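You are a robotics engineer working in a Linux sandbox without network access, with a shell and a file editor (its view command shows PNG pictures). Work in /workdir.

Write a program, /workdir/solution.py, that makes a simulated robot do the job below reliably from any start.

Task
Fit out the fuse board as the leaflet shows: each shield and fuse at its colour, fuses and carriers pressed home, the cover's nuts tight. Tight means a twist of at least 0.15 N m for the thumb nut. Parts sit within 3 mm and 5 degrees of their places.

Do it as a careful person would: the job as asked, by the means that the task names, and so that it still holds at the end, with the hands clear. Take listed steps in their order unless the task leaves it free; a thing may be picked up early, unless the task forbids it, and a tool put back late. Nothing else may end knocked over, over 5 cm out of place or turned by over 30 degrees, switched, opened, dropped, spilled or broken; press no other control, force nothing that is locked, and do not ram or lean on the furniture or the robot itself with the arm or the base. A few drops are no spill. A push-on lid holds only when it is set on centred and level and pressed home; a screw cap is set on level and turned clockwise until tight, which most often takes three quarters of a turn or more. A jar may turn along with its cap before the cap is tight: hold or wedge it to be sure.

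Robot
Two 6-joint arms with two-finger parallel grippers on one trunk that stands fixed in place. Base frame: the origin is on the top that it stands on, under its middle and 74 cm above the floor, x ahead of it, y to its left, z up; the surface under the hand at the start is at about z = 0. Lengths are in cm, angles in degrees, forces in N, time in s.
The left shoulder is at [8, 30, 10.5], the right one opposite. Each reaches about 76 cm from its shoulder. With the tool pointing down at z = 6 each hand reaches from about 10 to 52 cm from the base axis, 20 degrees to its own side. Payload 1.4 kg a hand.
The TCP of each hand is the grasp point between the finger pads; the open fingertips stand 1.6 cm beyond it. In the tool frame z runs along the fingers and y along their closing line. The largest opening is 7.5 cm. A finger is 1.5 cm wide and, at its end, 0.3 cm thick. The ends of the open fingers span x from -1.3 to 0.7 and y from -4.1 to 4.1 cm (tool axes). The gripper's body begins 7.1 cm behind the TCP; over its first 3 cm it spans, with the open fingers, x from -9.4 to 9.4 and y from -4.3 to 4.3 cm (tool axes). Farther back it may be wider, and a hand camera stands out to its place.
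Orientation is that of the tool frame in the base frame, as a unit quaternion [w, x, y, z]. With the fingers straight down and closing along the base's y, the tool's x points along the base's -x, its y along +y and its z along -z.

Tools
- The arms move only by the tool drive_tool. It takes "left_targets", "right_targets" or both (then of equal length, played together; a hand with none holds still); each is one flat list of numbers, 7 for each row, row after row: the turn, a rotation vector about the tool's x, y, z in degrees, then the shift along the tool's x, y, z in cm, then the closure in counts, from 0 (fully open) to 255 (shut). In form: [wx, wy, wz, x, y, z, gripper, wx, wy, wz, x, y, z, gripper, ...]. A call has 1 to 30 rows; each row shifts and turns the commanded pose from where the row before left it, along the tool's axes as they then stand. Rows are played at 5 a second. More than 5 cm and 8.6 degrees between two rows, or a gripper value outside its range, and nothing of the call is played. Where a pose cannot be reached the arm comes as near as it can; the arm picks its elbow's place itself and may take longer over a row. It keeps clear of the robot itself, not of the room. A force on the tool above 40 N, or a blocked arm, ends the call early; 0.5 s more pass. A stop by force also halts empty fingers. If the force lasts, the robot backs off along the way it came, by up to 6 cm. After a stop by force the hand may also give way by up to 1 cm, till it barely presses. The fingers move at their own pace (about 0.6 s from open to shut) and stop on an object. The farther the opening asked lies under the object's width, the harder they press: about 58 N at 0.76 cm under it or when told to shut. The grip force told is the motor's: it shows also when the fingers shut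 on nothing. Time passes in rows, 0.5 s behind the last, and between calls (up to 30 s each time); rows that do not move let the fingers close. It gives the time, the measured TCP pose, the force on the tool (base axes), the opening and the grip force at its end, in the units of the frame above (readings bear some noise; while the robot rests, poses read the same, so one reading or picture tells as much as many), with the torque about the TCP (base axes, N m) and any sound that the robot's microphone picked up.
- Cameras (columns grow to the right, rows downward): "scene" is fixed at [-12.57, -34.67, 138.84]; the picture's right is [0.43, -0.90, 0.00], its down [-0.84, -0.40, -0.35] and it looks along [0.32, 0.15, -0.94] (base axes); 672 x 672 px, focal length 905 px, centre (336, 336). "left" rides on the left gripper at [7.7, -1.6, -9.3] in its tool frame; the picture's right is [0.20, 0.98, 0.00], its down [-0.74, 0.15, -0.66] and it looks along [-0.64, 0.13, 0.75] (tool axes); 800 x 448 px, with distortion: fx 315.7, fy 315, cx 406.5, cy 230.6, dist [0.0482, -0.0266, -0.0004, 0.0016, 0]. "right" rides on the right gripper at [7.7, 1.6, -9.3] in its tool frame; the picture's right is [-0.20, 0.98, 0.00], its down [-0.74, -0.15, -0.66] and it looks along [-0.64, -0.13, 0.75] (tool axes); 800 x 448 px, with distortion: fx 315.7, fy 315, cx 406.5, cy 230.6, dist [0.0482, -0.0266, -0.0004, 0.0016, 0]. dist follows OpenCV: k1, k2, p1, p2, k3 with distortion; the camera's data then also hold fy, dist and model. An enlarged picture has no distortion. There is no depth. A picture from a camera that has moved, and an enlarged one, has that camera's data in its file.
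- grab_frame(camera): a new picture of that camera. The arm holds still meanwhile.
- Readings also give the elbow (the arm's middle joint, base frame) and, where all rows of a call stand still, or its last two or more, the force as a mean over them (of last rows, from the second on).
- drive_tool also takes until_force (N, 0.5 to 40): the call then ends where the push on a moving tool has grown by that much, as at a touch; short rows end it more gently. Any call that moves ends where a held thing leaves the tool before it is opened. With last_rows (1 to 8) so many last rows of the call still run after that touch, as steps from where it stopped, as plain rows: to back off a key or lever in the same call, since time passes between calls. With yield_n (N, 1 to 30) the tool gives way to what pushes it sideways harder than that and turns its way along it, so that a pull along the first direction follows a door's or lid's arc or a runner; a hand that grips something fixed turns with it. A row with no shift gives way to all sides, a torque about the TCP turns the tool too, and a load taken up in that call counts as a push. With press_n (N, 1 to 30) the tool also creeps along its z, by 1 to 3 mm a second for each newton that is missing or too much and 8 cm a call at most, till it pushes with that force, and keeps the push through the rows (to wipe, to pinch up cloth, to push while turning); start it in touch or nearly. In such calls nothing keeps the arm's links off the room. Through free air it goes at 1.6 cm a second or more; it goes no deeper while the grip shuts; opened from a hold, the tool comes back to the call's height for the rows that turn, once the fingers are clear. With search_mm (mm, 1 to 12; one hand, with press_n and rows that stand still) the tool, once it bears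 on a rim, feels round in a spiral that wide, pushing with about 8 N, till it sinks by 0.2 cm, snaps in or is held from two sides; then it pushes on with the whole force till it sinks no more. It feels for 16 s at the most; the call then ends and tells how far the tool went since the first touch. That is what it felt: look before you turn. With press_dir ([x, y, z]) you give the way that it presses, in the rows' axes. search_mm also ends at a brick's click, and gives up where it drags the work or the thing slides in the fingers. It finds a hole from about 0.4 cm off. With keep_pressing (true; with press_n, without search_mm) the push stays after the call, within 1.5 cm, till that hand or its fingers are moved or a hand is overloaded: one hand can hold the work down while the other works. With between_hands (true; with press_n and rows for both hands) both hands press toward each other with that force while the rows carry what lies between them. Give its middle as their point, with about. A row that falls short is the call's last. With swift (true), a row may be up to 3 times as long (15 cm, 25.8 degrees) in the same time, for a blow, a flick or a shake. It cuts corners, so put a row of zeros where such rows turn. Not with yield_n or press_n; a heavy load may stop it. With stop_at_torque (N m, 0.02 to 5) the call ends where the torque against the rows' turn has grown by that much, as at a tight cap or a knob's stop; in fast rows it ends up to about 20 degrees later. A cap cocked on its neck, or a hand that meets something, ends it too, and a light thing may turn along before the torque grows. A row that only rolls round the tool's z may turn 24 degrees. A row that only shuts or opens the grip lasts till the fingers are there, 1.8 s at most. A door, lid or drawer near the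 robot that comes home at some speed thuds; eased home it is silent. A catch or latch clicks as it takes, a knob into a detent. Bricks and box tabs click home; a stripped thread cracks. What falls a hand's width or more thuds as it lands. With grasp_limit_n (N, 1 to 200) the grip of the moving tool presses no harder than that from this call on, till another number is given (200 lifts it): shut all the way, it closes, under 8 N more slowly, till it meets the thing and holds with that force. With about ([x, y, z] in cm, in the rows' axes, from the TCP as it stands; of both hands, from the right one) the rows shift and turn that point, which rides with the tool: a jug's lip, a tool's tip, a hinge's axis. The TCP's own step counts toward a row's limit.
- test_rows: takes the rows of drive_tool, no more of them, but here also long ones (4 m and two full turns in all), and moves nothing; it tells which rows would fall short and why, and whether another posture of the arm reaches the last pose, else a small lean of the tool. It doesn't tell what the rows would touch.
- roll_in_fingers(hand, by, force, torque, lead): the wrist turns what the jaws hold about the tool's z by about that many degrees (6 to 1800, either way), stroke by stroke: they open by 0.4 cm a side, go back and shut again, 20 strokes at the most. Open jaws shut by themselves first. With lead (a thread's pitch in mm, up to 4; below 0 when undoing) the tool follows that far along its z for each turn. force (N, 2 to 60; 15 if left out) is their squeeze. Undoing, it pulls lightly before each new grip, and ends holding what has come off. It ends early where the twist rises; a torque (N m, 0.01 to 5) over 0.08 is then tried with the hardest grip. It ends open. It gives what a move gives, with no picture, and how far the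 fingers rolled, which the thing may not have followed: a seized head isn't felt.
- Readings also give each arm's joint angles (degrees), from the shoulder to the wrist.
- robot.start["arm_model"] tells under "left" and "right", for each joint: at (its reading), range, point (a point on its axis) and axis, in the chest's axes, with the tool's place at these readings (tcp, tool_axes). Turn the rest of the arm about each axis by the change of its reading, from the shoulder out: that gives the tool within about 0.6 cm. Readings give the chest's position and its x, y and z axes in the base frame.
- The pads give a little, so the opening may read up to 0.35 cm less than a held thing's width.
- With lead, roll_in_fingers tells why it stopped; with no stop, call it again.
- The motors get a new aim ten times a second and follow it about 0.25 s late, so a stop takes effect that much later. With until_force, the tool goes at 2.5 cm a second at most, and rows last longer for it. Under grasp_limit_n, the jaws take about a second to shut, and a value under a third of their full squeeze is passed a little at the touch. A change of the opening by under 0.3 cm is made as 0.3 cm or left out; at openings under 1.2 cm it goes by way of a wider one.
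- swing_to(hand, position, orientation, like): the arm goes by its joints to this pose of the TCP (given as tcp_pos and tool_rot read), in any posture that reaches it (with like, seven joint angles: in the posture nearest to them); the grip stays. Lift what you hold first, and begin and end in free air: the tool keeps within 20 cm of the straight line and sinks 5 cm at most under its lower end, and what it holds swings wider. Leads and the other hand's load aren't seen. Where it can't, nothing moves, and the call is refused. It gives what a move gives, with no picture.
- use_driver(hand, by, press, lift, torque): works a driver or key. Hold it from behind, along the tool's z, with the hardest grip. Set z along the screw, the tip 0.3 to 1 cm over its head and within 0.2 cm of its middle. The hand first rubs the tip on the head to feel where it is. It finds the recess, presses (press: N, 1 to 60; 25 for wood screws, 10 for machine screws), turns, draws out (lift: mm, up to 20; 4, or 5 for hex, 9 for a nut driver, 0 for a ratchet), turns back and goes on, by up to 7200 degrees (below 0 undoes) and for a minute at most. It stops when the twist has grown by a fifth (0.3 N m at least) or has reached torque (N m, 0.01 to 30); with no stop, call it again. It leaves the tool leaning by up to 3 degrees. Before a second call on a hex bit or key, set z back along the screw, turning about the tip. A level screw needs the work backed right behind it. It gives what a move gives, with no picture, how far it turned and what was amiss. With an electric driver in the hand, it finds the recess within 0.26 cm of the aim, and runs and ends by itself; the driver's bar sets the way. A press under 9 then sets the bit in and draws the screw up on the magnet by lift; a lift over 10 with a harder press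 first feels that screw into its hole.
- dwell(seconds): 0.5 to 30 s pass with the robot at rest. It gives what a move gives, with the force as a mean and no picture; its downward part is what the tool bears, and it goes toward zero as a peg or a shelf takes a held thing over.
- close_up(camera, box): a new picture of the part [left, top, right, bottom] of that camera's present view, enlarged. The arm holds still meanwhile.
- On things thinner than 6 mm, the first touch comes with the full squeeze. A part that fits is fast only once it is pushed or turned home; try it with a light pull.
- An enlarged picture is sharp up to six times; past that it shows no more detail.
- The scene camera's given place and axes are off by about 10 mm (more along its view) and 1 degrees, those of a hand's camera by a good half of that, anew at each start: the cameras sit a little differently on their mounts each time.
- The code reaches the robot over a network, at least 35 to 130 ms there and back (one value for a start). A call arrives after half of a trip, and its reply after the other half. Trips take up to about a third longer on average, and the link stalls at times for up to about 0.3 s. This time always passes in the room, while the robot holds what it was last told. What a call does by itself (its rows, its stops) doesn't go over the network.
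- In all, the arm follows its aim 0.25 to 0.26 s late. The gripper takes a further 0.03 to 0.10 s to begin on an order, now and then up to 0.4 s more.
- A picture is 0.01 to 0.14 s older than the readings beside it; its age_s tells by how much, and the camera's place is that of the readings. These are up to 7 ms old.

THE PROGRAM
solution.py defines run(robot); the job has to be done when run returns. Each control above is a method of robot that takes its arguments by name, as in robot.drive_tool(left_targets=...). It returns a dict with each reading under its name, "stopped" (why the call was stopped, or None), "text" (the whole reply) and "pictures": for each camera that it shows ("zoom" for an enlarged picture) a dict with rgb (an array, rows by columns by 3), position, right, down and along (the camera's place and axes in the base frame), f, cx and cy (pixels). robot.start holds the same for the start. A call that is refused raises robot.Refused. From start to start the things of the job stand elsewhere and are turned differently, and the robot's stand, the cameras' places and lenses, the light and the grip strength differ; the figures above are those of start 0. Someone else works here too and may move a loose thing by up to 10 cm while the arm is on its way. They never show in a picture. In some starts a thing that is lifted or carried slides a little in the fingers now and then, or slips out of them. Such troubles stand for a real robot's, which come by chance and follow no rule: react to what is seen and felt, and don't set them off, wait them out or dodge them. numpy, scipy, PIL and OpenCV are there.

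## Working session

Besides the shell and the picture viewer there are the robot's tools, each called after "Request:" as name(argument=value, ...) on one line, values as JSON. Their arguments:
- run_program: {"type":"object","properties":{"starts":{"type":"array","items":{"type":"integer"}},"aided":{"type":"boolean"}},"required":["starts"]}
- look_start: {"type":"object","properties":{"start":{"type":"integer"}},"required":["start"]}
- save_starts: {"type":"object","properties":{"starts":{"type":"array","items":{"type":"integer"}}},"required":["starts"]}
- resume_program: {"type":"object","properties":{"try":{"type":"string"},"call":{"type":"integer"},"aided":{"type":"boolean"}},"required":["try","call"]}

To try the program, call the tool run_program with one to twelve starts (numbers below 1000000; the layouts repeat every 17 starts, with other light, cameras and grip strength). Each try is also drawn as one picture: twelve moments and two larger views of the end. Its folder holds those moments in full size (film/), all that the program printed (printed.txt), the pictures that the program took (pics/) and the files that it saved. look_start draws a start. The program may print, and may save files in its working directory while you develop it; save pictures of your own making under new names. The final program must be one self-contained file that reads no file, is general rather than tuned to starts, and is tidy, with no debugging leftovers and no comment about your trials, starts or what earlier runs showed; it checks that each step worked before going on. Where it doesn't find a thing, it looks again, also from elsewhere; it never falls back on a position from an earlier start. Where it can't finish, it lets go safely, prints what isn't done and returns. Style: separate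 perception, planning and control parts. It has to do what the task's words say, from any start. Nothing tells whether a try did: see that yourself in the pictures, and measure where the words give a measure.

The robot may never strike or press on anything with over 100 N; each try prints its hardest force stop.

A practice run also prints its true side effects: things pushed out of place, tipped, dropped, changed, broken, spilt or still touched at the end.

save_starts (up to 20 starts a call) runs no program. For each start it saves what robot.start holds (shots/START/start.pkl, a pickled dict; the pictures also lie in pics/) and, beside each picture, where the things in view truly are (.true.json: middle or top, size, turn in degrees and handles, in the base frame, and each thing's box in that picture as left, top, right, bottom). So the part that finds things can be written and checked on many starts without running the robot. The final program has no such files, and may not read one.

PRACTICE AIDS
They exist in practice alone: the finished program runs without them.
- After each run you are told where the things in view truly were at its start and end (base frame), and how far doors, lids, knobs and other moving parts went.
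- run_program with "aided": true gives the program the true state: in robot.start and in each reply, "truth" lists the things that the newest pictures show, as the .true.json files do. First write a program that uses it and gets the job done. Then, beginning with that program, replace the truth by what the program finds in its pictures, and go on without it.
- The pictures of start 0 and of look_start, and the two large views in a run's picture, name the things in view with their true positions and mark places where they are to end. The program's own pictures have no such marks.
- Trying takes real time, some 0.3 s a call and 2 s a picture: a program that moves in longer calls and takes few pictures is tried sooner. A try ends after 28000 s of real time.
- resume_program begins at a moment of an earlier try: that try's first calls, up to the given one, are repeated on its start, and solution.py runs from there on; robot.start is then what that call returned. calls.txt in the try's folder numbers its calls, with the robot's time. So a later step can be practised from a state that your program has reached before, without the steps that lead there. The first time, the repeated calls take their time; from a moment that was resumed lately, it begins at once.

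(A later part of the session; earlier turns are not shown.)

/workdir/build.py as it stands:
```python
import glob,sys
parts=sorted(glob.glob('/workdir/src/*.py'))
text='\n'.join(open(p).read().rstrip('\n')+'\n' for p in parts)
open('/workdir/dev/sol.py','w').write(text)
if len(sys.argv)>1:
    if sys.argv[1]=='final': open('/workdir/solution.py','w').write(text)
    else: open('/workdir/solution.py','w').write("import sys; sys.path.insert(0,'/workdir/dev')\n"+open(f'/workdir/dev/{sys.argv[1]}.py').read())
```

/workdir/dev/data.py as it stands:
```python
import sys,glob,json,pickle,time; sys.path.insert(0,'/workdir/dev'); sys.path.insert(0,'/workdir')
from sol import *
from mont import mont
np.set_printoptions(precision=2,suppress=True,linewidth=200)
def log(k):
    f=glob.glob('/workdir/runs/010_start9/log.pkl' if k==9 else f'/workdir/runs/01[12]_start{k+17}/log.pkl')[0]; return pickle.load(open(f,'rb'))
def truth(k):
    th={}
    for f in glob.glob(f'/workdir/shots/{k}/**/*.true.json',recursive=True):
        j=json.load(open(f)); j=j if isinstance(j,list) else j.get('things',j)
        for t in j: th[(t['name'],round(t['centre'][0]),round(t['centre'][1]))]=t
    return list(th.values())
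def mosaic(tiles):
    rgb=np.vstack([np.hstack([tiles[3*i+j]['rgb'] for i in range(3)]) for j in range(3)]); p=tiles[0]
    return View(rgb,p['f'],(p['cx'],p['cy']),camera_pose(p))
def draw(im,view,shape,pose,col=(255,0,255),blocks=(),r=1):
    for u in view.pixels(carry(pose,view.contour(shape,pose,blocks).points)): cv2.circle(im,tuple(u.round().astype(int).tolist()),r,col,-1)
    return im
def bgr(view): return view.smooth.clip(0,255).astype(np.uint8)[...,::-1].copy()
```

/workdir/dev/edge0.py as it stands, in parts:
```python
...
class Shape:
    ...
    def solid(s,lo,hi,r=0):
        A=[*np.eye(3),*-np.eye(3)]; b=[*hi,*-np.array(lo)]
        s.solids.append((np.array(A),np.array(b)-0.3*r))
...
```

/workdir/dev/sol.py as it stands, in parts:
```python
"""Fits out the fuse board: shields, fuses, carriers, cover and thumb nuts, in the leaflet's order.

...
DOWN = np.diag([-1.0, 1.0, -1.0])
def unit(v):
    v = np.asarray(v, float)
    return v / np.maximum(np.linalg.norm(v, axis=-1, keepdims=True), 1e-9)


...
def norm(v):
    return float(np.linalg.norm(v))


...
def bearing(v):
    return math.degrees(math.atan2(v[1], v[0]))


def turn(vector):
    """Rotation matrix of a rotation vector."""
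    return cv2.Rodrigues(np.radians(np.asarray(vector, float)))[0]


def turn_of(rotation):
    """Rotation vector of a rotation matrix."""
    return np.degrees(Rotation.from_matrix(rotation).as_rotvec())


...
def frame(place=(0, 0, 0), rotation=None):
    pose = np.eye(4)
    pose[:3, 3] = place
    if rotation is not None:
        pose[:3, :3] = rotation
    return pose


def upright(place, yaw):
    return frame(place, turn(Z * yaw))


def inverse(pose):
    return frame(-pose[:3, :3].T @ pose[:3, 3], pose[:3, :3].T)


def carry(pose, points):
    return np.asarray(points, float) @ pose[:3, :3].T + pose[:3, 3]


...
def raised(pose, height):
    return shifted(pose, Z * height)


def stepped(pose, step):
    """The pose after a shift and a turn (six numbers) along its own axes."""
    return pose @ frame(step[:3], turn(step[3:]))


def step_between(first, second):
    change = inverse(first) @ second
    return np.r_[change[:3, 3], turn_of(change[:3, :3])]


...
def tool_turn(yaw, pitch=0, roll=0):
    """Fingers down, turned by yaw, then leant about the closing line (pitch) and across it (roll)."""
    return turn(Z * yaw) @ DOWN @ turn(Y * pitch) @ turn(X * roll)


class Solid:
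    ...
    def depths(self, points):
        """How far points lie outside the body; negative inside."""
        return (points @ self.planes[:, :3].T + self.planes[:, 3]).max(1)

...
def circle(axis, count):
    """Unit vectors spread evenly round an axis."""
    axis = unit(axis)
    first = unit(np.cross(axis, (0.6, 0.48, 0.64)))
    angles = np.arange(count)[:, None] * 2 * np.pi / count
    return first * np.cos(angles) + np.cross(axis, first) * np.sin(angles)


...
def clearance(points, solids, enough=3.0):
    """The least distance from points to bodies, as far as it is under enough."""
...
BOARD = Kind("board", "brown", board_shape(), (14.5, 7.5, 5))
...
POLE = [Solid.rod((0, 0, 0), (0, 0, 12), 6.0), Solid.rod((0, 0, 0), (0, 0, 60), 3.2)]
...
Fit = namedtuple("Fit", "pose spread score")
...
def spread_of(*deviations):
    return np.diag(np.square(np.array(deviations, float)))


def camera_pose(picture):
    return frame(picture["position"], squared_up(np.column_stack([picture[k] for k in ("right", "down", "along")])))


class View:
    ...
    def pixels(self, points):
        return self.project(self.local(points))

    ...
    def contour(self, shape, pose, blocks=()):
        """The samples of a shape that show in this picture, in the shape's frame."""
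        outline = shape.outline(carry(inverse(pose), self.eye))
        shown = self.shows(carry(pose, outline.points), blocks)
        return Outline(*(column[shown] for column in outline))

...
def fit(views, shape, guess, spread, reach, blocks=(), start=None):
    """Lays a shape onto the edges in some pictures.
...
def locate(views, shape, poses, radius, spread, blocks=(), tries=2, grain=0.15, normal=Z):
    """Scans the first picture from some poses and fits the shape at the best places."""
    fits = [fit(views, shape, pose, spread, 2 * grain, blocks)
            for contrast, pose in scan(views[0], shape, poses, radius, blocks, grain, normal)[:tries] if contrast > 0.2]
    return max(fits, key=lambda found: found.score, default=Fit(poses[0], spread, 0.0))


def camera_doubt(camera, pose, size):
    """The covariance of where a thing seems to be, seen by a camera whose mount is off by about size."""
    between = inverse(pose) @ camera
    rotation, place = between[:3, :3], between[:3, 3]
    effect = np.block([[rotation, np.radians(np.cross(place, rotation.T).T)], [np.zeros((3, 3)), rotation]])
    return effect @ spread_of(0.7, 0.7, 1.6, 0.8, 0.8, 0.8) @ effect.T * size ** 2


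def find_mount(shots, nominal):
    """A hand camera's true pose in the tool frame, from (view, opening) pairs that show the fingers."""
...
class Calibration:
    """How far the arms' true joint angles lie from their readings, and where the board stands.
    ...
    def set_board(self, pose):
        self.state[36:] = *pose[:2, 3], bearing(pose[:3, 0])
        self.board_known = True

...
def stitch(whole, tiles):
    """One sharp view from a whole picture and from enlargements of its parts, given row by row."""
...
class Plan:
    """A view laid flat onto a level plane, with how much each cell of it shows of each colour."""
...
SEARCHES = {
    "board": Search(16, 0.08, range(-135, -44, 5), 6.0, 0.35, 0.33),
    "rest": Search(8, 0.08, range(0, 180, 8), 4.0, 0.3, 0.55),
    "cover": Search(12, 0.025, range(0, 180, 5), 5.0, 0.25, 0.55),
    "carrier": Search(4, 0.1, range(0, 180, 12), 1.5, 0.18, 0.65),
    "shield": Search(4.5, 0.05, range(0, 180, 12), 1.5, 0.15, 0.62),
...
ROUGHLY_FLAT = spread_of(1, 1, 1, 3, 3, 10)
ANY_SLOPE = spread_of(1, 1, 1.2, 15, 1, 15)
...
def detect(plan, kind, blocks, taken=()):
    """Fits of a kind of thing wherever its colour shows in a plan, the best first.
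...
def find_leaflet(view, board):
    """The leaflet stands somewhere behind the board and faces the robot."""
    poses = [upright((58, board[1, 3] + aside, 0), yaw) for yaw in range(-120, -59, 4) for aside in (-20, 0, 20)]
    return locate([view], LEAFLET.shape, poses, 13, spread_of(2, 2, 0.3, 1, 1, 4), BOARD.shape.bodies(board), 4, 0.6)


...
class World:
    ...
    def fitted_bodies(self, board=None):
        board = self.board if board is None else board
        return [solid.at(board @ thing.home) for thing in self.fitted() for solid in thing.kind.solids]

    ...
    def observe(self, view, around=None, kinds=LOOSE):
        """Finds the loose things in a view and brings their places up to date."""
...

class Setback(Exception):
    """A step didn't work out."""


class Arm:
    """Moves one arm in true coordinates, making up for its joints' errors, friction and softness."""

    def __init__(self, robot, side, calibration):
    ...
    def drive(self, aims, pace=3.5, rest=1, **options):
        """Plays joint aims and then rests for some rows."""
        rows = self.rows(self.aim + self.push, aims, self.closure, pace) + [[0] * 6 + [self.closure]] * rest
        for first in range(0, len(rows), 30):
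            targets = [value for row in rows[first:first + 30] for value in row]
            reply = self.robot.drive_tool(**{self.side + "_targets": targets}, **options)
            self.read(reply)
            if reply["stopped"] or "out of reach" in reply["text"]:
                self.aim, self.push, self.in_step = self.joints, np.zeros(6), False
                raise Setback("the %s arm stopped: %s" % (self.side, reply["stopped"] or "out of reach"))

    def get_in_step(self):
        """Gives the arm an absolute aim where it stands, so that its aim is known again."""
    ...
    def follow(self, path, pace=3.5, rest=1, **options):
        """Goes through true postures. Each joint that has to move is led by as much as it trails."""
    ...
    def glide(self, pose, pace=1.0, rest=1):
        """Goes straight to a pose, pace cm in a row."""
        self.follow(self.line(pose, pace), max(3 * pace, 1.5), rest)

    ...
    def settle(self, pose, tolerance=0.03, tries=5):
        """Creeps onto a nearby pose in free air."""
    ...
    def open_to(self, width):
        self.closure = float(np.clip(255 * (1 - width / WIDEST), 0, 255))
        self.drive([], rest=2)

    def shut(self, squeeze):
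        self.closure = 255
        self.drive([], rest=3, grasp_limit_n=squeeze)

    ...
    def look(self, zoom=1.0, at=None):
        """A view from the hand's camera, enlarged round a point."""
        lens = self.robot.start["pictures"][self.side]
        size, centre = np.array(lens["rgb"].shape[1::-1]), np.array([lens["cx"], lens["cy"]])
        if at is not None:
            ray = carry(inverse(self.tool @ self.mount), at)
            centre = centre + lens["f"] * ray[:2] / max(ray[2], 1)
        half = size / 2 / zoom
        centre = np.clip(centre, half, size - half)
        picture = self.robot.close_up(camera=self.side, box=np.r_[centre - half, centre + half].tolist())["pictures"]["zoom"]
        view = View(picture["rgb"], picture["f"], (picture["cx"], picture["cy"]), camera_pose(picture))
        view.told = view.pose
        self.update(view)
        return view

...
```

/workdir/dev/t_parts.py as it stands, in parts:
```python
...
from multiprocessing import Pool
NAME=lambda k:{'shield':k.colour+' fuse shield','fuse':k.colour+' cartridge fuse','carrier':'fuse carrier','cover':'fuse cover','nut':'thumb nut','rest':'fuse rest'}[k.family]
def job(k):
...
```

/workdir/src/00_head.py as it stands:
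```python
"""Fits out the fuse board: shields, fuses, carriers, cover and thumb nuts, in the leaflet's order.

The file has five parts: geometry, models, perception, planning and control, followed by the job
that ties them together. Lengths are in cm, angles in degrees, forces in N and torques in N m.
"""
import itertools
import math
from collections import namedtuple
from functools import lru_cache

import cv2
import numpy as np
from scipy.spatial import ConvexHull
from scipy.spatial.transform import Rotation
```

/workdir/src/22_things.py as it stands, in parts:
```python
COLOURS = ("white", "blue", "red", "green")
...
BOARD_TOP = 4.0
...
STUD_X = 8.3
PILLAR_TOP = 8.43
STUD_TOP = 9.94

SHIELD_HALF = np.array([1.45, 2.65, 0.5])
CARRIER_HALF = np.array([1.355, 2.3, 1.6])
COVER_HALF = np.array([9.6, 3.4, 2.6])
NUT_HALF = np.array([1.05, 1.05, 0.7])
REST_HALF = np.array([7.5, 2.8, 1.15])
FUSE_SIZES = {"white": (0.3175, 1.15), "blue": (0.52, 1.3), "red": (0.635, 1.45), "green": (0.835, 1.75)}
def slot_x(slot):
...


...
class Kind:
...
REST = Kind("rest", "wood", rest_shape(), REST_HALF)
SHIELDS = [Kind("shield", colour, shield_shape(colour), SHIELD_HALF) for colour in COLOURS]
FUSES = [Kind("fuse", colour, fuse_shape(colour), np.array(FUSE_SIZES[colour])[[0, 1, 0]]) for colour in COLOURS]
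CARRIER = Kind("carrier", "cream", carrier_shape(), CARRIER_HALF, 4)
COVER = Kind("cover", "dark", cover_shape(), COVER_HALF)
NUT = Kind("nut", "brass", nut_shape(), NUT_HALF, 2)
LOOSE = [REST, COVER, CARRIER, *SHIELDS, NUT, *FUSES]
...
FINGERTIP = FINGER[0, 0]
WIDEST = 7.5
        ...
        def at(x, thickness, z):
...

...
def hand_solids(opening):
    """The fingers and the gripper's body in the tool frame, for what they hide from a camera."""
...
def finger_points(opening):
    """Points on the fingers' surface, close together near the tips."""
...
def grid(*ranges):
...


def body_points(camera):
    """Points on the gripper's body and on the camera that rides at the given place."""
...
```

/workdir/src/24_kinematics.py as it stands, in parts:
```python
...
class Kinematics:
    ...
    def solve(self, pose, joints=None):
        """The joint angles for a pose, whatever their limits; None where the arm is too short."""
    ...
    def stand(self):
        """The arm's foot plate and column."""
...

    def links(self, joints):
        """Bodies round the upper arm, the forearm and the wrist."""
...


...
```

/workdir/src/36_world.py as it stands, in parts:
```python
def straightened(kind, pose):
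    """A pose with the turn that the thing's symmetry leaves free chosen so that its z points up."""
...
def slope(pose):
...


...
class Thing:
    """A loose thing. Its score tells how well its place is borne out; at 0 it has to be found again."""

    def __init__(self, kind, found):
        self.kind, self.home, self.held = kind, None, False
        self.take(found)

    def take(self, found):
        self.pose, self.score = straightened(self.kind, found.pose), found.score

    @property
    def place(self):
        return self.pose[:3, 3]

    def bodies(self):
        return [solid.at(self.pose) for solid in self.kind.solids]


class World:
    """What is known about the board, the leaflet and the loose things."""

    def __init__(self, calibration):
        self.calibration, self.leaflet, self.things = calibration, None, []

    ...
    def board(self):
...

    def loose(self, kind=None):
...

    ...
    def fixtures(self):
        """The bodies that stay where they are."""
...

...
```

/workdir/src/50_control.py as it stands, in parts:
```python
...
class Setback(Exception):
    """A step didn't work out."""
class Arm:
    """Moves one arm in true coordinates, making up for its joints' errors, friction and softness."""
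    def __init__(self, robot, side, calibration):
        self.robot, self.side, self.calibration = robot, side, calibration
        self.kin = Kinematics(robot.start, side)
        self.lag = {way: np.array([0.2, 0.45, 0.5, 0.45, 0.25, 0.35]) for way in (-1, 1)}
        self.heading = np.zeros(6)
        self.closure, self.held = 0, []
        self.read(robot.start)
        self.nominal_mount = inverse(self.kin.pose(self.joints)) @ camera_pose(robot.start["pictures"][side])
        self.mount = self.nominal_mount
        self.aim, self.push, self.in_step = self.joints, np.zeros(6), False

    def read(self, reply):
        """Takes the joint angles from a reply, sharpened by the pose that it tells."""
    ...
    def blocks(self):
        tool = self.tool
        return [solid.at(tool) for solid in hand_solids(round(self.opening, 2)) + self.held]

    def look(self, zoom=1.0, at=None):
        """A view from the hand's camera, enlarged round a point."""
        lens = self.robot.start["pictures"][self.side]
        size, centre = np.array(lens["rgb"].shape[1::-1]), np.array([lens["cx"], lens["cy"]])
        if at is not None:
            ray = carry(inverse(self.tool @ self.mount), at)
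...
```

```bash
cd /workdir; cat > src/40_planning.py <<'E'

# ======================================================================================
# Planning
# ======================================================================================

# A place on the board: the thing's pose when it is home, and how far above that it is lined up.
Seat = namedtuple("Seat", "name kind home entry")
# The tool's pose in the thing's frame, the width between the pads, and how far askew the fingers come at it.
Grip = namedtuple("Grip", "pose width skew cost")
# An arm takes a thing with a grip and opening, and sets it down at a pose.
Move = namedtuple("Move", "arm grip opening goal cost")

TUCKED = np.array([0, -7.6, 89.4, 78.1, 90, 0])
PARKED = TUCKED - (80, 0, 0, 0, 0, 0)
TRAVEL_HEIGHT = 6.5
TRAVEL_ROOM = 1.8
NEVER = math.inf


def seats():
    """The places on the board, in the order in which the leaflet fills them."""
    slots = list(enumerate(COLOURS))
    return ([Seat(SHIELDS[k].name, SHIELDS[k], frame((slot_x(k), 0, BOARD_TOP + SHIELD_HALF[2])), 3.8) for k, _ in slots]
            + [Seat(FUSES[k].name, FUSES[k], frame((slot_x(k), 0, CLIP_FLOOR + FUSE_SIZES[colour][0])),
                    1.0 + 1.7 * FUSE_SIZES[colour][0]) for k, colour in slots]
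            + [Seat(colour + " carrier", CARRIER, frame((slot_x(k), 0, CARRIER_LEVEL)), 3.3) for k, colour in slots]
            + [Seat("cover", COVER, frame((0, 0, COVER_LEVEL)), 5.4)]
            + [Seat(side + " nut", NUT, frame((x, 0, NUT_LEVEL)), 2.0) for side, x in (("left", -STUD_X), ("right", STUD_X))])


def holds(kind):
    """Ways to take a thing: yaw of the closing line, width, the fingertips' level, and whether it suits the board."""
    across, along, height = kind.half
    if kind is NUT:
        return [(yaw, 2 * across, -0.3, True) for yaw in range(0, 180, 20)]
    if kind is COVER:
        return [(0, 1.1, 1.1, True), (90, 4.8, 1.1, True)]
    if kind.family == "fuse":
        level = max(0.02 - height, -0.35)
        return [(90, 2 * across, level, True), (0, 2 * along, level, False)]
    level = 0.1 if kind is CARRIER else -0.35
    return [(0, 2 * along, level, True), (90, 2 * across, level, False)]


@lru_cache(None)
def grips(kind, fitting):
    """Grips to fit a thing with, or merely to fetch it; the plainest first."""
    round_, found = kind.family == "fuse", []
    pitches = [0] if kind is NUT and fitting else range(-85, 86, 5) if round_ and not fitting else range(-45, 46, 5)
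    rolls = (0, -12, 12, -24, 24) if round_ else [0]
    skews = [0] if fitting or kind is NUT else (0, -10, 10, -20, 20)
    for (yaw, width, level, suits), flip, pitch, roll in itertools.product(holds(kind), (0, 180), pitches, rolls):
        if suits or not fitting:
            rotation = tool_turn(yaw + flip, 0, roll) @ turn(Y * pitch)
            lowest = (grid((-0.65, 0.71), [0], [FINGERTIP]) @ rotation.T)[:, 2].min()
            contact = 0 if round_ else min(level + 0.6, (level + kind.half[2]) / 2)
            axis = rotation[:, 2]
            pose = frame(Z * contact + axis * (level - lowest - contact) / axis[2], rotation)
            found += [Grip(pose, width, skew, 0.08 * abs(roll) + 0.07 * abs(skew) + 0.5 * (not suits)) for skew in skews]
    return found


def lean_cost(pose):
    lean = 180 - slope(pose)
    return 0.02 * lean + 0.0008 * lean ** 2 if lean < 50 else NEVER


def taking_pose(pose, grip):
    return stepped(pose, (0, 0, 0, 0, 0, grip.skew)) @ grip.pose


def levelled(kind, grip):
    """The tool's pose in a thing's frame, with a round fuse's frame rolled so that the closing line is level."""
    if kind.family != "fuse" or abs(grip[1, 1]) > 0.7:
        return grip
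    roll = math.degrees(math.atan(grip[2, 1] / grip[0, 1]))
    return frame(rotation=turn(Y * roll)) @ grip


def turnings(kind, pose):
    """The poses in which a thing looks the same as in the given one."""
    return [stepped(pose, (0, 0, 0, 0, 0, yaw)) for yaw in range(0, 360, 10 if kind is NUT else 180)]


@lru_cache(None)
def skin(kind):
    """Points on a thing's outside."""
    points = grid(*(np.linspace(-half, half, 2 + int(half / 0.5)) for half in kind.half))
    return points[(np.abs(points) > kind.half - 1e-6).any(1)]


class Planner:
    """Chooses arms, grips, places to set things down and ways through the air."""

    def __init__(self, world, arms):
        self.world, self.arms = world, arms

    def hard_bodies(self, arm):
        bodies = self.world.fixtures() + POLE
        for each in self.arms:
            bodies = bodies + each.kin.stand() + (each.kin.links(each.posture) + each.blocks() if each is not arm else [])
        return bodies

    def soft_bodies(self, but=None):
        """The loose things, without one of them and without the rest if that one lies in it."""
        others = [thing for thing in self.world.loose() if thing is not but and thing.score > 0]
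        return [body for thing in others for body in thing.bodies()
                if not (thing.kind is REST and but is not None and body.depths(but.place[None])[0] < 0.3)]

    @staticmethod
    def reach_cost(arm, *poses):
        cost, joints = 0, None
        for pose in poses:
            joints = arm.kin.solve(pose, joints)
            margin = arm.kin.margin(joints)
            if margin < 4:
                return NEVER
            cost = max(cost, 0.012 * max(0, 16 - margin) ** 2)
        return cost

    @staticmethod
    def room_cost(arm, pose, opening, hard, soft):
        """How awkward it is for the hand to be at a pose, and to come down to it."""
        fingers, body = carry(pose, finger_points(round(opening, 1))), carry(pose, arm.body)
        fingers = np.vstack([fingers, fingers[::3] + Z * 0.8, fingers[1::3] + Z * 1.8])
        room = min(body[:, 2].min() - 0.6, clearance(body, hard + soft) - 0.4, clearance(fingers, hard))
        if room < 0.15:
            return NEVER
        return 2 * max(0, 1.2 - room) + 8 * max(0, 0.5 - clearance(fingers, soft, 1.0))

    def takes(self, arm, thing, grip, hard, soft):
        """The cost of taking a thing with a grip, and the opening to come at it with."""
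        pose = taking_pose(thing.pose, grip)
        cost = self.reach_cost(arm, pose, raised(pose, 2.2))
        if cost == NEVER:
            return NEVER, WIDEST
        needed = grip.width / math.cos(math.radians(grip.skew)) + 0.03 * abs(grip.skew)
        options = [(min(needed + play, WIDEST), extra) for play, extra in ((1.6, 0), (1.0, 0.4), (0.6, 1.2))]
        return min((cost + extra + self.room_cost(arm, pose, opening, hard, soft), opening) for opening, extra in options)

    def seating(self, arm, seat, grip, width, hard):
        """The cost of bringing a thing home that is held with the tool at grip, and its pose there."""
        options = []
        for home in turnings(seat.kind, self.world.board @ seat.home):
            pose = home @ levelled(seat.kind, grip)
            strokes = [stepped(pose, (0, 0, 0, 0, 0, yaw)) for yaw in (-25, 25) if seat.kind is NUT]
            cost = lean_cost(pose) + self.reach_cost(arm, pose, raised(pose, seat.entry + 0.3), *strokes)
            if cost < NEVER and seat.kind.family not in ("fuse", "nut"):
                cost += 0.3 * self.room_cost(arm, raised(pose, 0.8), width + 0.6, hard, [])
            options.append((cost, home))
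        return min(options, key=lambda option: option[0])

    def direct(self, thing, seat, limit=9.0):
        """The best move that takes a thing straight to its seat, or None."""
        best, soft = None, self.soft_bodies(thing)
        hard = {arm: self.hard_bodies(arm) for arm in self.arms}
        for cost, grip in self.ranked(thing, True):
            for arm in self.arms:
                if cost < limit and (arm, thing) not in self.world.barred:
                    taking, opening = self.takes(arm, thing, grip, hard[arm], soft)
                    if cost + taking < limit:
                        seating, home = self.seating(arm, seat, grip.pose, grip.width, hard[arm])
                        if cost + taking + seating < limit:
                            limit = cost + taking + seating
                            best = Move(arm, grip, opening, home, limit)
        return best

    @staticmethod
    def ranked(thing, fitting):
        options = [(grip.cost + lean_cost(thing.pose @ grip.pose), grip) for grip in grips(thing.kind, fitting)]
        return sorted((option for option in options if option[0] < NEVER), key=lambda option: option[0])

    def fetches(self, thing):
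        """For each arm that can take a thing at all, the best way to do so."""
        moves, soft = [], self.soft_bodies(thing)
        for arm in self.arms:
            best, limit, hard = None, 30.0, self.hard_bodies(arm)
            for cost, grip in self.ranked(thing, False) if norm(thing.place - arm.kin.foot) < 70 else []:
                if cost < limit and (arm, thing) not in self.world.barred:
                    taking, opening = self.takes(arm, thing, grip, hard, soft)
                    if cost + taking < limit:
                        limit = cost + taking
                        best = Move(arm, grip, opening, None, limit)
            moves += [best] if best else []
        return sorted(moves, key=lambda move: move.cost)

    def free_spots(self, thing):
        """Bare places on the table, the roomiest and handiest first."""
        others = [other for other in self.world.loose() if other is not thing and other.score > 0]
        bodies = self.world.fixtures() + POLE + [body for arm in self.arms for body in arm.kin.stand()]
        bodies += [body for other in others for body in other.bodies()]
        span = [other.place[1] for other in self.world.things if other.score > 0] + [-30, 30]
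        spots = grid(np.arange(12, 47, 2.0), np.arange(min(span), max(span), 2.0), [0.4])
        room = np.min([body.depths(spots) for body in bodies], axis=0) - thing.kind.half[:2].max()
        return spots[room > 0.8], np.maximum(0, 4 - room[room > 0.8]) ** 2 * 0.25

    def setting_down(self, arm, thing, grip, width, seat):
        """The cost and pose of the best place to lay a held thing so that it can be taken to its seat from there."""
        spots, costs = self.free_spots(thing)
        placer = min(self.arms, key=lambda each: norm(carry(self.world.board, seat.home[:3, 3]) - each.kin.foot))
        for each in (arm, placer):
            costs = costs + 0.012 * (np.linalg.norm(spots - each.kin.foot, axis=1) - 28) ** 2
        hard, soft, best, chosen = self.hard_bodies(arm), self.soft_bodies(thing), (NEVER, None), []
        grip = levelled(thing.kind, grip)
        for spot, spot_cost in sorted(zip(spots, costs), key=lambda pair: pair[1]):
            if spot_cost > best[0] - 1.5 or len(chosen) > (5 if best[1] is not None else 30):
                break
            if all(norm(spot - other) > 3.5 for other in chosen):
                chosen.append(spot)
                options = []
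                for yaw in range(0, 360, 20):
                    pose = upright((*spot[:2], thing.kind.height), yaw)
                    pose = pose if lean_cost(pose @ grip) < NEVER else pose @ frame(rotation=thing.tilt)
                    cost = spot_cost + self.reach_cost(arm, pose @ grip, raised(pose @ grip, 3))
                    if cost < best[0]:
                        options.append((cost + self.room_cost(arm, pose @ grip, width + 0.8, hard, soft), pose))
                for cost, pose in sorted(options, key=lambda option: option[0]):
                    if cost < best[0]:
                        onward = self.direct(thing.moved_to(upright(pose[:3, 3], bearing(pose[:3, 0]))), seat,
                                             min(9.0, best[0] - cost))
                        best = (cost + onward.cost, pose) if onward else best
        return best

    @staticmethod
    def backed_off(arm, pose, distance):
        """The posture that is a distance above a pose or, where the arm is too short for that, toward its foot."""
        inward = unit((arm.kin.foot - pose[:3, 3]) * (1, 1, 0))
        for lean, back in ((0, 0), (0, 0.4), (1, 0), (1, 0.4), (2, 0), (2, 0.4), (1, 0.9), (2, 0.9), (3, 0.9), (2, 1.5)):
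            rotation = turn(np.cross(Z, inward) * lean * distance) @ pose[:3, :3]
            posture = arm.kin.solve(frame(pose[:3, 3] + (Z + inward * back) * distance, rotation))
            if arm.kin.margin(posture) > 4:
                return posture
        return None

    def ways_out(self, arm, posture):
        """Ever longer lists of postures that lead from a posture up into free air."""
        ways, pose = [[posture]], arm.kin.pose(posture)
        for distance in (2.5, 6, 11):
            higher = self.backed_off(arm, pose, distance)
            if higher is not None:
                ways.append(ways[-1] + [higher])
        return ways + [ways[-1] + [np.r_[posture[0], TUCKED[1:5], posture[5]]]]

    def route(self, arm, goal):
        """Postures that lead to a goal, well clear of everything except where it begins and ends."""
        points, bodies = arm.points(), self.hard_bodies(arm) + self.soft_bodies()

        def measure(posture):
            pose = arm.kin.pose(posture)
            placed = carry(pose, points)
            return pose[:3, 3], placed[:, 2].min(), clearance(placed, bodies)

        ends = [measure(arm.posture), measure(goal)]

        @lru_cache(None)
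        def passable(first, second):
            for posture in np.linspace(first, second, 2 + int(np.abs(np.subtract(first, second)).max() / 2.5)):
                place, height, room = measure(posture)
                away = [(norm(place - end), end_height, end_room) for end, end_height, end_room in ends]
                if (height < min([TRAVEL_HEIGHT] + [low - 0.3 + 0.45 * distance for distance, low, _ in away])
                        or room < min([TRAVEL_ROOM] + [tight - 0.35 + 0.12 * distance for distance, _, tight in away])):
                    return False
            return True

        paths = [out + back[::-1] for out in self.ways_out(arm, arm.posture) for back in self.ways_out(arm, goal)]
        for path in sorted(paths, key=len):
            if all(passable(tuple(first), tuple(second)) for first, second in zip(path, path[1:])):
                return path[1:]
        raise Setback("no clear way for the %s arm" % arm.side)
E
python3 - <<'E'
import re
p='/workdir/src/22_things.py'; s=open(p).read()
s=s.replace("STUD_TOP = 9.94\n","STUD_TOP = 9.94\nCLIP_FLOOR = 5.85\nCARRIER_LEVEL = 6.6\nCOVER_LEVEL = 7.85\nNUT_LEVEL = 9.3\n")
open(p,'w').write(s)
p='/workdir/src/36_world.py'; s=open(p).read()
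s=s.replace("""    def bodies(self):
        return [solid.at(self.pose) for solid in self.kind.solids]
""","""    @property
    def tilt(self):
        return turn(Z * -bearing(self.pose[:3, 0])) @ self.pose[:3, :3]

    def bodies(self):
        return [solid.at(self.pose) for solid in self.kind.solids]

    def moved_to(self, pose):
        return Thing(self.kind, Fit(pose, None, 1.0))
""")
s=s.replace("self.calibration, self.leaflet, self.things = calibration, None, []","self.calibration, self.leaflet, self.things, self.barred = calibration, None, [], set()")
open(p,'w').write(s)
p='/workdir/src/50_control.py'; s=open(p).read()
s=s.replace("""        self.mount = self.nominal_mount
""","""        self.mount, self.body = self.nominal_mount, body_points(self.nominal_mount[:3, 3])
""")
s=s.replace("self.closure, self.held = 0, []","self.closure, self.held, self.hold = 0, None, None")
s=s.replace("""        tool = self.tool
        return [solid.at(tool) for solid in hand_solids(round(self.opening, 2)) + self.held]
""","""        tool = self.tool
        return [solid.at(tool) for solid in hand_solids(round(self.opening, 2))]

    def points(self):
        \"\"\"Points on the hand and on what it holds, in the tool frame.\"\"\"
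        load = [carry(self.hold, skin(self.held.kind))] if self.held else []
        return np.vstack([self.body, finger_points(round(self.opening, 1))] + load)
""")
open(p,'w').write(s)
E
cat > dev/t_plan.py <<'E'
from data import *
from t_parts import NAME
from multiprocessing import Pool
class R: pass
def setup(k):
    L=log(k); r=R(); r.start=L['start']; cal=Calibration(); cal.state[:36]=0; arms=[Arm(r,s,cal) for s in('left','right')]
    B,leaf,things=pickle.load(open('/tmp/worlds.pkl','rb'))[k]; cal.set_board(B); W=World(cal); W.leaflet=leaf
    for a in arms: a.joints=PARKED.copy()
    T=truth(k)
    for kind in LOOSE:
        tt=[t for t in T if t['name']==NAME(kind)]; seen=[(p,s) for i,p,s in things if LOOSE[i] is kind]
        for t in tt:
            yaw=t.get('yaw',t.get('turn')); c=t['centre']
            if kind is REST and t['size'][0]<t['size'][1]: yaw+=90
            p=upright(c,yaw)
            for q,s in seen:
                if kind.family=='fuse' and norm(q[:2,3]-c[:2])<2.5 and slope(straightened(kind,q))>12 and s>.7: p=frame(c,q[:3,:3])
            W.things.append(Thing(kind,Fit(p,None,1)))
        for q,s in seen:
            if len(W.loose(kind))<kind.count and all(norm(q[:2,3]-t.place[:2])>3.5 for t in W.loose(kind)): W.things.append(Thing(kind,Fit(q,None,s)))
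    return W,arms,Planner(W,arms)
def job(k):
    W,arms,P=setup(k); out=[]; t0=time.time()
    for seat in seats():
        c=W.loose(seat.kind)
        if not c: out.append(seat.name[:3]+seat.kind.family[0]+':?'); continue
        ms=[(P.direct(t,seat),t) for t in c]; ms=[m for m in ms if m[0]]
        tag=seat.name[0]+seat.kind.family[:2]+':'
        if ms:
            m,t=min(ms,key=lambda m:m[0].cost); out.append(tag+'%s%.0f'%(m.arm.side[0].upper(),m.cost))
        else:
            fs=sorted([(m,t) for t in c for m in P.fetches(t)],key=lambda m:m[0].cost); t=c[0]
            if not fs: out.append(tag+'NOFETCH(%s)'%t.place.round())
            else:
                m,t=fs[0]; t.held=True; cost,pose=P.setting_down(m.arm,t,m.grip.pose,m.grip.width,seat); t.held=False
                out.append(tag+'%s%.0f>%.0f'%(m.arm.side[0],m.cost,cost))
        t.home=seat.home
    print(k,' '.join(out),'%.0fs'%(time.time()-t0),flush=True)
if __name__=='__main__':
    Pool(2).map(job,[int(a) for a in sys.argv[1:]] or range(17),1)
E
python3 build.py; ls /tmp/worlds.pkl; cd dev; OMP_NUM_THREADS=1 timeout 550 python3 t_plan.py
```

```text
/tmp/worlds.pkl
1 wsh:L2 bsh:R0 rsh:l0>2 gsh:R2 wfu:R1 bfu:R0 rfu:R1 gfu:R0 wca:R0 bca:R0 rca:R0 gca:R0 cco:R1 lnu:R0 rnu:l0>0 9s
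2 wsh:L1 bsh:L0 rsh:L1 gsh:L1 wfu:L0 bfu:L8 rfu:L7 gfu:R5 wca:L0 bca:R1 rca:R1 gca:r0>1 cco:R2 lnu:L0 rnu:l1>1 17s
0 wsh:L4 bsh:L1 rsh:L2 gsh:R4 wfu:R1 bfu:R0 rfu:R6 gfu:R4 wca:R0 bca:R1 rca:R1 gca:R1 cco:R1 lnu:l0>3 rnu:l1>2 29s
3 wsh:R0 bsh:R1 rsh:l1>1 gsh:R0 wfu:R0 bfu:R0 rfu:R0 gfu:R0 wca:R0 bca:R0 rca:R0 gca:R0 cco:R1 lnu:R1 rnu:R2 6s
5 wsh:R1 bsh:R0 rsh:R1 gsh:R0 wfu:R0 bfu:R0 rfu:R2 gfu:R0 wca:R0 bca:R0 rca:R0 gca:R2 cco:R1 lnu:R0 rnu:R1 6s
4 wsh:L1 bsh:L1 rsh:L2 gsh:L2 wfu:L1 bfu:R0 rfu:L2 gfu:R1 wca:R1 bca:R1 rca:R1 gca:R1 cco:R1 lnu:l0>2 rnu:l0>0 10s
6 wsh:L1 bsh:L1 rsh:L1 gsh:L2 wfu:R0 bfu:R0 rfu:R1 gfu:R3 wca:R1 bca:R1 rca:R1 gca:R1 cco:R1 lnu:L2 rnu:l0>0 7s
7 wsh:R0 bsh:R0 rsh:R2 gsh:R0 wfu:R5 bfu:R5 rfu:R0 gfu:R2 wca:R0 bca:R0 rca:R0 gca:R0 cco:R1 lnu:R0 rnu:R0 10s
8 wsh:L0 bsh:L0 rsh:L1 gsh:L1 wfu:L0 bfu:L5 rfu:L2 gfu:L1 wca:L1 bca:R1 rca:R1 gca:R1 cco:R1 lnu:L1 rnu:l0>1 10s
9 wsh:L0 bsh:L0 rsh:L0 gsh:L0 wfu:L0 bfu:L0 rfu:L0 gfu:L0 wca:L1 bca:L1 rca:R2 gca:R1 cco:R2 lnu:L0 rnu:L2 6s
10 wsh:R0 bsh:R1 rsh:R1 gsh:R1 wfu:R0 bfu:R0 rfu:R0 gfu:R0 wca:R0 bca:R0 rca:R0 gca:R2 cco:R1 lnu:R0 rign:? 3s
12 wsh:L0 bsh:L0 rsh:L1 gsh:L1 wfu:L0 bfu:L0 rfu:L1 gfu:L1 wca:R1 bca:R1 rca:R1 gca:R1 cco:R2 lnu:L1 rnu:l0>1 7s
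11 wsh:L0 bsh:L0 rsh:l1>0 gsh:L0 wfu:L0 bfu:L0 rfu:L0 gfu:L0 wca:L0 bca:L0 rca:L1 gca:L1 cco:L1 lnu:L0 rnu:l1>0 12s
13 wsh:R0 bsh:R0 rsh:R2 gsh:R0 wfu:R0 bfu:R0 rfu:R0 gfu:R0 wca:R0 bca:R0 rca:R0 gca:R1 cco:R1 lnu:R0 rnu:l0>1 7s
14 wsh:L4 bsh:L2 rsh:L0 gsh:L0 wfu:L0 bfu:L2 rfu:L0 gfu:L8 wca:L0 bca:L0 rca:L3 gca:L4 cco:L3 lnu:L0 rnu:L0 9s
15 wsh:L1 bsh:L0 rsh:l5>2 gsh:L1 wfu:L0 bfu:L1 rfu:L0 gfu:l4>0 wca:L0 bca:L0 rca:L2 gca:L3 cco:L4 lnu:L0 rnu:L1 14s
16 wsh:L5 bsh:R2 rsh:R1 gsh:R0 wfu:R5 bfu:R1 rfu:R0 gfu:R0 wca:R0 bca:R0 rca:R0 gca:R0 cco:r1>1 lnu:R0 rnu:l0>0 11s
```

```bash
cd /workdir
cat > src/38_scout.py <<'E'

NEARLY_KNOWN = spread_of(0.6, 0.6, 0.6, 2, 2, 2)
IN_HAND = spread_of(0.4, 0.4, 0.4, 6, 6, 6)


def zoom_for(arm, place, size):
    """The enlargement at which something size cm across fills most of the hand camera's picture."""
    return float(np.clip(1.1 * norm(place - (arm.tool @ arm.mount)[:3, 3]) / size, 1, 4.5))


class Scout:
    """Takes the pictures, and keeps the world and the calibration in line with them."""

    def __init__(self, robot, world, arms):
        self.robot, self.world, self.arms = robot, world, arms
        self.scene_pose = camera_pose(robot.start["pictures"]["scene"])

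    def overview(self):
        """A sharp picture from the scene camera."""
        whole = self.robot.grab_frame(camera="scene")["pictures"]["scene"]
        part = whole["rgb"].shape[0] // 3
        view = stitch(whole, [[self.robot.close_up(camera="scene", box=[x, y, x + part, y + part])["pictures"]["zoom"]
                               for x in range(0, 3 * part, part)] for y in range(0, 3 * part, part)])
        view.pose = self.scene_pose
        view.blocks = POLE + [body for arm in self.arms
                              for body in arm.kin.stand() + arm.kin.links(arm.posture) + arm.blocks()]
        return view

    def align(self, views, seen):
        """Corrects the scene camera's pose by the board, which its views show at seen."""
        board = self.world.board
        found = fit(views, BOARD.shape, board, camera_doubt(self.scene_pose, board, 1.5), 0.3, start=seen)
        self.scene_pose = board @ inverse(found.pose) @ self.scene_pose
        for view in views:
            view.pose = self.scene_pose

    def fingers(self, arm):
        """Measures how the hand's camera sits, by the fingers at three openings."""
        shots = []
        for width, zoom in ((WIDEST, 1.0), (4.5, 1.6), (2.0, 2.5)):
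            arm.open_to(width)
            shots.append((arm.look(zoom, carry(arm.tool, -Z)), round(arm.opening, 2)))
        mount, score = find_mount(shots, arm.nominal_mount)
        if score > 0.6:
            arm.mount = mount
        return score > 0.6

    @staticmethod
    def learn(arm, views, found, height=None):
        """Lets the calibration learn from a fit, and gives the fit's pose as it then stands."""
        relative = inverse(views[0].pose) @ found.pose
        arm.learn(views, found, height)
        return views[0].pose @ relative

    def board(self, arm, spot=None, doubt=1.0):
        """The board's pose as the arm sees it from where it is, the sharpest round a spot on the board."""
        views, guess = [arm.look()], self.world.board
        if spot is not None:
            place = carry(guess, spot)
            views.append(arm.look(zoom_for(arm, place, 9), place))
        blocks = self.world.fitted_bodies() + arm.load()
        found = fit(views, BOARD.shape, guess, NEARLY_KNOWN * doubt ** 2, 0.3, blocks)
        if found.score < 0.55 or doubt > 1:
            poses = [stepped(guess, (0, 0, z * doubt, 0, 0, yaw * doubt)) for z in (-0.5, 0, 0.5) for yaw in (-1.5, 0, 1.5)]
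            other = locate(views, BOARD.shape, poses, 1.5 * doubt, NEARLY_KNOWN * doubt ** 2, blocks, 4, 0.2)
            found = max(found, other, key=lambda each: each.score)
        if found.score < 0.4:
            raise Setback("the board doesn't show where it should")
        return self.learn(arm, views, found)

    def thing(self, arm, thing, radius):
        """Measures a loose thing that lies within radius of its known place. Tells whether it is there."""
        kind, search = thing.kind, SEARCHES[thing.kind.family]
        view = arm.look(zoom_for(arm, thing.place, 2 * (kind.half.max() + radius)), thing.place)
        blocks = self.world.fixtures()
        poses = [stepped(thing.pose, (0, 0, 0, 0, 0, yaw)) for yaw in ((0,) if kind is NUT else (0, -6, 6))]
        spread = ANY_SLOPE if kind.family == "fuse" else ROUGHLY_FLAT
        found = locate([view], kind.shape, poses, radius, spread, blocks, 3, min(search.grain, 0.12))
        if found.score < search.enough:
            return False
        pose = found.pose
        if kind.family != "fuse" and slope(pose) < 8 and abs(pose[2, 3] - kind.height) < 1.5:
            pose = self.learn(arm, [view], found, kind.height)
        thing.take(found._replace(pose=pose))
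        return True

    def held(self, arm, skew=0):
        """Measures how the thing in the hand sits. Tells whether it shows there."""
        kind, tool = arm.held.kind, arm.tool
        guess = tool @ arm.hold
        view = arm.look(zoom_for(arm, guess[:3, 3], 2 * kind.half.max() + 1), guess[:3, 3])
        poses = [stepped(guess, (0, 0, 0, 0, 0, -share * skew)) for share in ((0, 0.5, 1) if skew else (0,))]
        found = locate([view], kind.shape, poses, 0.6, IN_HAND, (), 3, 0.08, tool[:3, 1])
        if found.score < 0.7:
            poses = [tool @ frame(rotation=turn(Y * pitch)) @ arm.hold for pitch in range(-40, 41, 8)]
            other = locate([view], kind.shape, poses, 1.5, IN_HAND, (), 3, 0.08, tool[:3, 1])
            found = max(found, other, key=lambda each: each.score)
        if found.score > 0.4:
            arm.hold = inverse(tool) @ found.pose
        return found.score > 0.4
E
python3 - <<'E'
p='/workdir/src/50_control.py'; s=open(p).read()
s=s.replace('''class Setback(Exception):
    """A step didn't work out."""


''','')
s=s.replace('''    def points(self):''','''    def load(self):
        return [solid.at(self.tool @ self.hold) for solid in self.held.kind.solids] if self.held else []

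    def points(self):''')
s=s.replace("        view.told = view.pose\n","")
open(p,'w').write(s)
p='/workdir/src/00_head.py'; s=open(p).read()
s=s.rstrip('\n')+'''


class Setback(Exception):
    """A step didn't work out."""

'''
open(p,'w').write(s)
p='/workdir/src/40_planning.py'; s=open(p).read()
s=s.replace("PARKED = TUCKED - (80, 0, 0, 0, 0, 0)","PARKED = np.array([-80, -1.5, 97.5, 79, 90, 0])")
open(p,'w').write(s)
E
cat > src/60_job.py <<'E'

# ======================================================================================
# The job
# ======================================================================================

SQUEEZE = 40
READY = 2.2


def swung(posture, angle):
    return np.r_[angle, posture[1:]]


class Job:
    def __init__(self, robot):
        self.robot, calibration = robot, Calibration()
        self.arms = [Arm(robot, side, calibration) for side in ("left", "right")]
        self.world = World(calibration)
        self.scout = Scout(robot, self.world, self.arms)
        self.planner = Planner(self.world, self.arms)

    def travel(self, arm, goal):
        for other in self.arms:
            if other is not arm and np.abs(other.posture - PARKED).max() > 10:
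                other.follow(self.planner.route(other, PARKED))
        for posture in self.planner.route(arm, goal):
            arm.follow([posture], 2.5 if arm.held else 3.5)

    def survey(self):
        for arm in self.arms:
            arm.get_in_step()
            arm.follow([swung(PARKED, 0), PARKED], rest=2)
            self.scout.fingers(arm)
        views = [self.scout.overview()]
        found = max(detect(Plan(views[0], 3.5), BOARD, []), key=lambda each: each.score)
        self.world.calibration.set_board(found.pose)
        arm = min(self.arms, key=lambda each: norm(found.pose[:3, 3] - each.kin.foot))
        towards = found.pose[:3, 3] - arm.kin.foot
        for aside in (-12, 12):
            place = arm.kin.foot + unit(towards * (1, 1, 0)) @ turn(Z * -aside) * np.clip(norm(towards) - 10, 16, 27) + Z * 17
            arm.follow([arm.kin.solve(frame(place, tool_turn(bearing(towards) - aside, -6)))], rest=2)
            self.scout.board(arm, doubt=4 if aside < 0 else 1.5)
        self.scout.align(views, found.pose)
        self.world.leaflet = find_leaflet(views[0], self.world.board).pose
        self.world.observe(views[0])

    def take(self, thing, move):
        arm = move.arm
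        pose = taking_pose(thing.pose, move.grip)
        self.travel(arm, self.planner.backed_off(arm, pose, 6.5))
        arm.open_to(move.opening)
        if not self.scout.thing(arm, thing, 2.5):
            raise Setback("not there")
        for _ in range(3):
            pose = raised(taking_pose(thing.pose, move.grip), READY)
            if norm(step_between(arm.tool, pose)[:3]) < 0.25:
                break
            arm.glide(pose, 1.5)
            if not self.scout.thing(arm, thing, 0.8):
                raise Setback("not there")
        pose = taking_pose(thing.pose, move.grip)
        arm.glide(pose, 0.7)
        arm.settle(pose, 0.06, 2)
        arm.hold = inverse(arm.tool) @ stepped(thing.pose, (0, 0, 0, 0, 0, move.grip.skew))
        arm.shut(SQUEEZE)
        arm.held, thing.held = thing, True
        arm.glide(raised(pose, READY), 0.6)
        if not self.scout.held(arm, move.grip.skew):
            raise Setback("not held")

    def line_up(self, arm, seat, home, height):
        for lap in range(4):
            board = self.scout.board(arm, seat.home[:3, 3])
            self.scout.held(arm)
            pose = board @ home @ levelled(seat.kind, inverse(arm.hold))
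            miss = step_between(arm.tool, raised(pose, height))
            if norm(miss[:3]) < 0.05:
                break
            arm.settle(raised(pose, height))
        return pose

    def bring(self, arm, seat):
        grip = inverse(arm.hold)
        cost, home = self.planner.seating(arm, seat, grip, arm.opening, self.planner.hard_bodies(arm))
        self.travel(arm, arm.kin.solve(raised(home @ levelled(seat.kind, grip), seat.entry + 0.6)))
        return inverse(self.world.board) @ home
E
cat > dev/harness.py <<'E'
import sol, os, pickle, time, sys
from sol import *
np.set_printoptions(precision=2,suppress=True,linewidth=220)
S=dict(n=0,calls=0,truth=None,robot=None,last=None,pics=True)
LOG=open('log.txt','a')
def log(*a): print('[%d]'%S['calls'],*a,file=LOG,flush=True)
class Spy:
    def __init__(s,r): s.r=r; s.start=r.start; s.Refused=r.Refused
    def __getattr__(s,n):
        f=getattr(s.r,n)
        def g(**k):
            o=f(**k); S['calls']+=1; S['last']=o
            if o.get('truth') is not None: S['truth']=o['truth']
            if o.get('sound') or o.get('stopped'): log('   ..',n,'sound:',o.get('sound'),'stopped:',o.get('stopped'))
            elif any(w in o['text'] for w in('click','thud','crack','sound')): log('   ..',n,[l for l in o['text'].split('\n') if any(w in l for w in('click','thud','crack','sound'))])
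            return o
        return g
FITS=[]
_fit=sol.fit
def fit_(views,shape,*a,**k):
    f=_fit(views,shape,*a,**k); FITS.append((views,shape,f,k.get('blocks',a[3] if len(a)>3 else ()),[v.pose for v in views])); return f
sol.fit=fit_
def snap(tag,view,items=()):
    if not S['pics']: return
    os.makedirs('dbg',exist_ok=True); im=view.smooth.clip(0,255).astype(np.uint8)[...,::-1].copy()
    for shape,pose,blocks in items:
        for u in view.pixels(carry(pose,view.contour(shape,pose,blocks).points)): cv2.circle(im,tuple(u.round().astype(int).tolist()),1,(255,0,255),-1)
    cv2.putText(im,'%d %s'%(S['calls'],tag),(5,22),0,.7,(0,255,255),2); S['n']+=1
    cv2.imwrite('dbg/%04d_%02d_%s.jpg'%(S['calls'],S['n']%100,tag.split()[0]),im,[1,85])
def wrap_scout(name):
    f=getattr(Scout,name)
    def g(self,arm,*a,**k):
        FITS.clear()
        try: return f(self,arm,*a,**k)
        finally:
            if FITS:
                views,shape,b,blocks,poses=max(FITS,key=lambda x:x[2].score)
                for v,p in zip(views,poses):
                    keep=v.pose; v.pose=p; snap('%s %.2f'%(name,b.score),v,[(shape,b.pose,blocks)]); v.pose=keep
                extra=''
                if name=='board': extra='off %s'%step_between(self.world.board,views[0].pose@inverse(poses[0])@b.pose)+' B %s'%self.world.calibration.state[36:]
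                if name=='held': extra='grip %s w %.2f'%(np.r_[inverse(arm.hold)[:3,3],turn_of(DOWN.T@inverse(arm.hold)[:3,:3])],arm.opening)
                log('  ',name,arm.side[0],'%.2f'%b.score,b.pose[:3,3],'slope %.1f'%slope(b.pose),'yaw %.1f'%bearing(b.pose[:3,0]),extra)
    setattr(Scout,name,g)
for n in('board','thing','held'): wrap_scout(n)
def true(name,near=None):
    tt=[t for t in S['truth'] or [] if t['name']==name]
    if near is not None and tt: tt=[min(tt,key=lambda t:norm(np.array(t['centre'])-near))]
    return [(t['centre'],t.get('yaw',t.get('turn')),t['size']) for t in tt]
NAME=lambda k:{'shield':k.colour+' fuse shield','fuse':k.colour+' cartridge fuse','carrier':'fuse carrier','cover':'fuse cover','nut':'thumb nut','rest':'fuse rest'}[k.family]
def checkpoint(job,tag):
    keep=job.robot
    for o in (job,job.scout,*job.arms): o.robot=None
    pickle.dump((job,S['calls'],keep.start,[LOOSE.index(t.kind) for t in job.world.things]),open('cp_%s.pkl'%tag,'wb'))
    for o in (job,job.scout,*job.arms): o.robot=keep
    log('checkpoint',tag)
def restore(path,robot):
    job,S['calls'],start,kinds=pickle.load(open(path,'rb')); r=Spy(robot); r.start=start
    for o in (job,job.scout,*job.arms): o.robot=r
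    for t,k in zip(job.world.things,kinds): t.kind=LOOSE[k]
    return job
E
cat > dev/e_1.py <<'E'
from harness import *
def run(robot):
    job=Job(Spy(robot)); job.survey(); W=job.world; P=job.planner
    log([(t.kind.name,t.place.round(1).tolist(),round(t.score,2)) for t in W.things]); checkpoint(job,'survey')
    for seat in seats()[:4]:
        log('==',seat.name)
        if not W.loose(seat.kind): continue
        thing=W.loose(seat.kind)[0]; move=P.direct(thing,seat); arm=move.arm
        job.take(thing,move); home=job.bring(arm,seat); pose=job.line_up(arm,seat,home,seat.entry-.6)
        for h in np.arange(seat.entry-1,-.3,-.4):
            arm.glide(raised(pose,h),.4); log('h %.1f'%h,'miss',arm.tool[:3,3]-raised(pose,h)[:3,3],'F',arm.force)
            if arm.tool[2,3]-pose[2,3]-h>.5: break
        job.scout.held(arm); arm.open_to(arm.opening+.9); arm.held=None; thing.held=False; thing.home=home
        arm.glide(raised(arm.tool,4)); job.scout.board(arm,seat.home[:3,3]); log('true',true(NAME(seat.kind)),carry(W.board,home[:3,3]))
    checkpoint(job,'shields')
E
python3 build.py e_1
```

```text
(no output)
```

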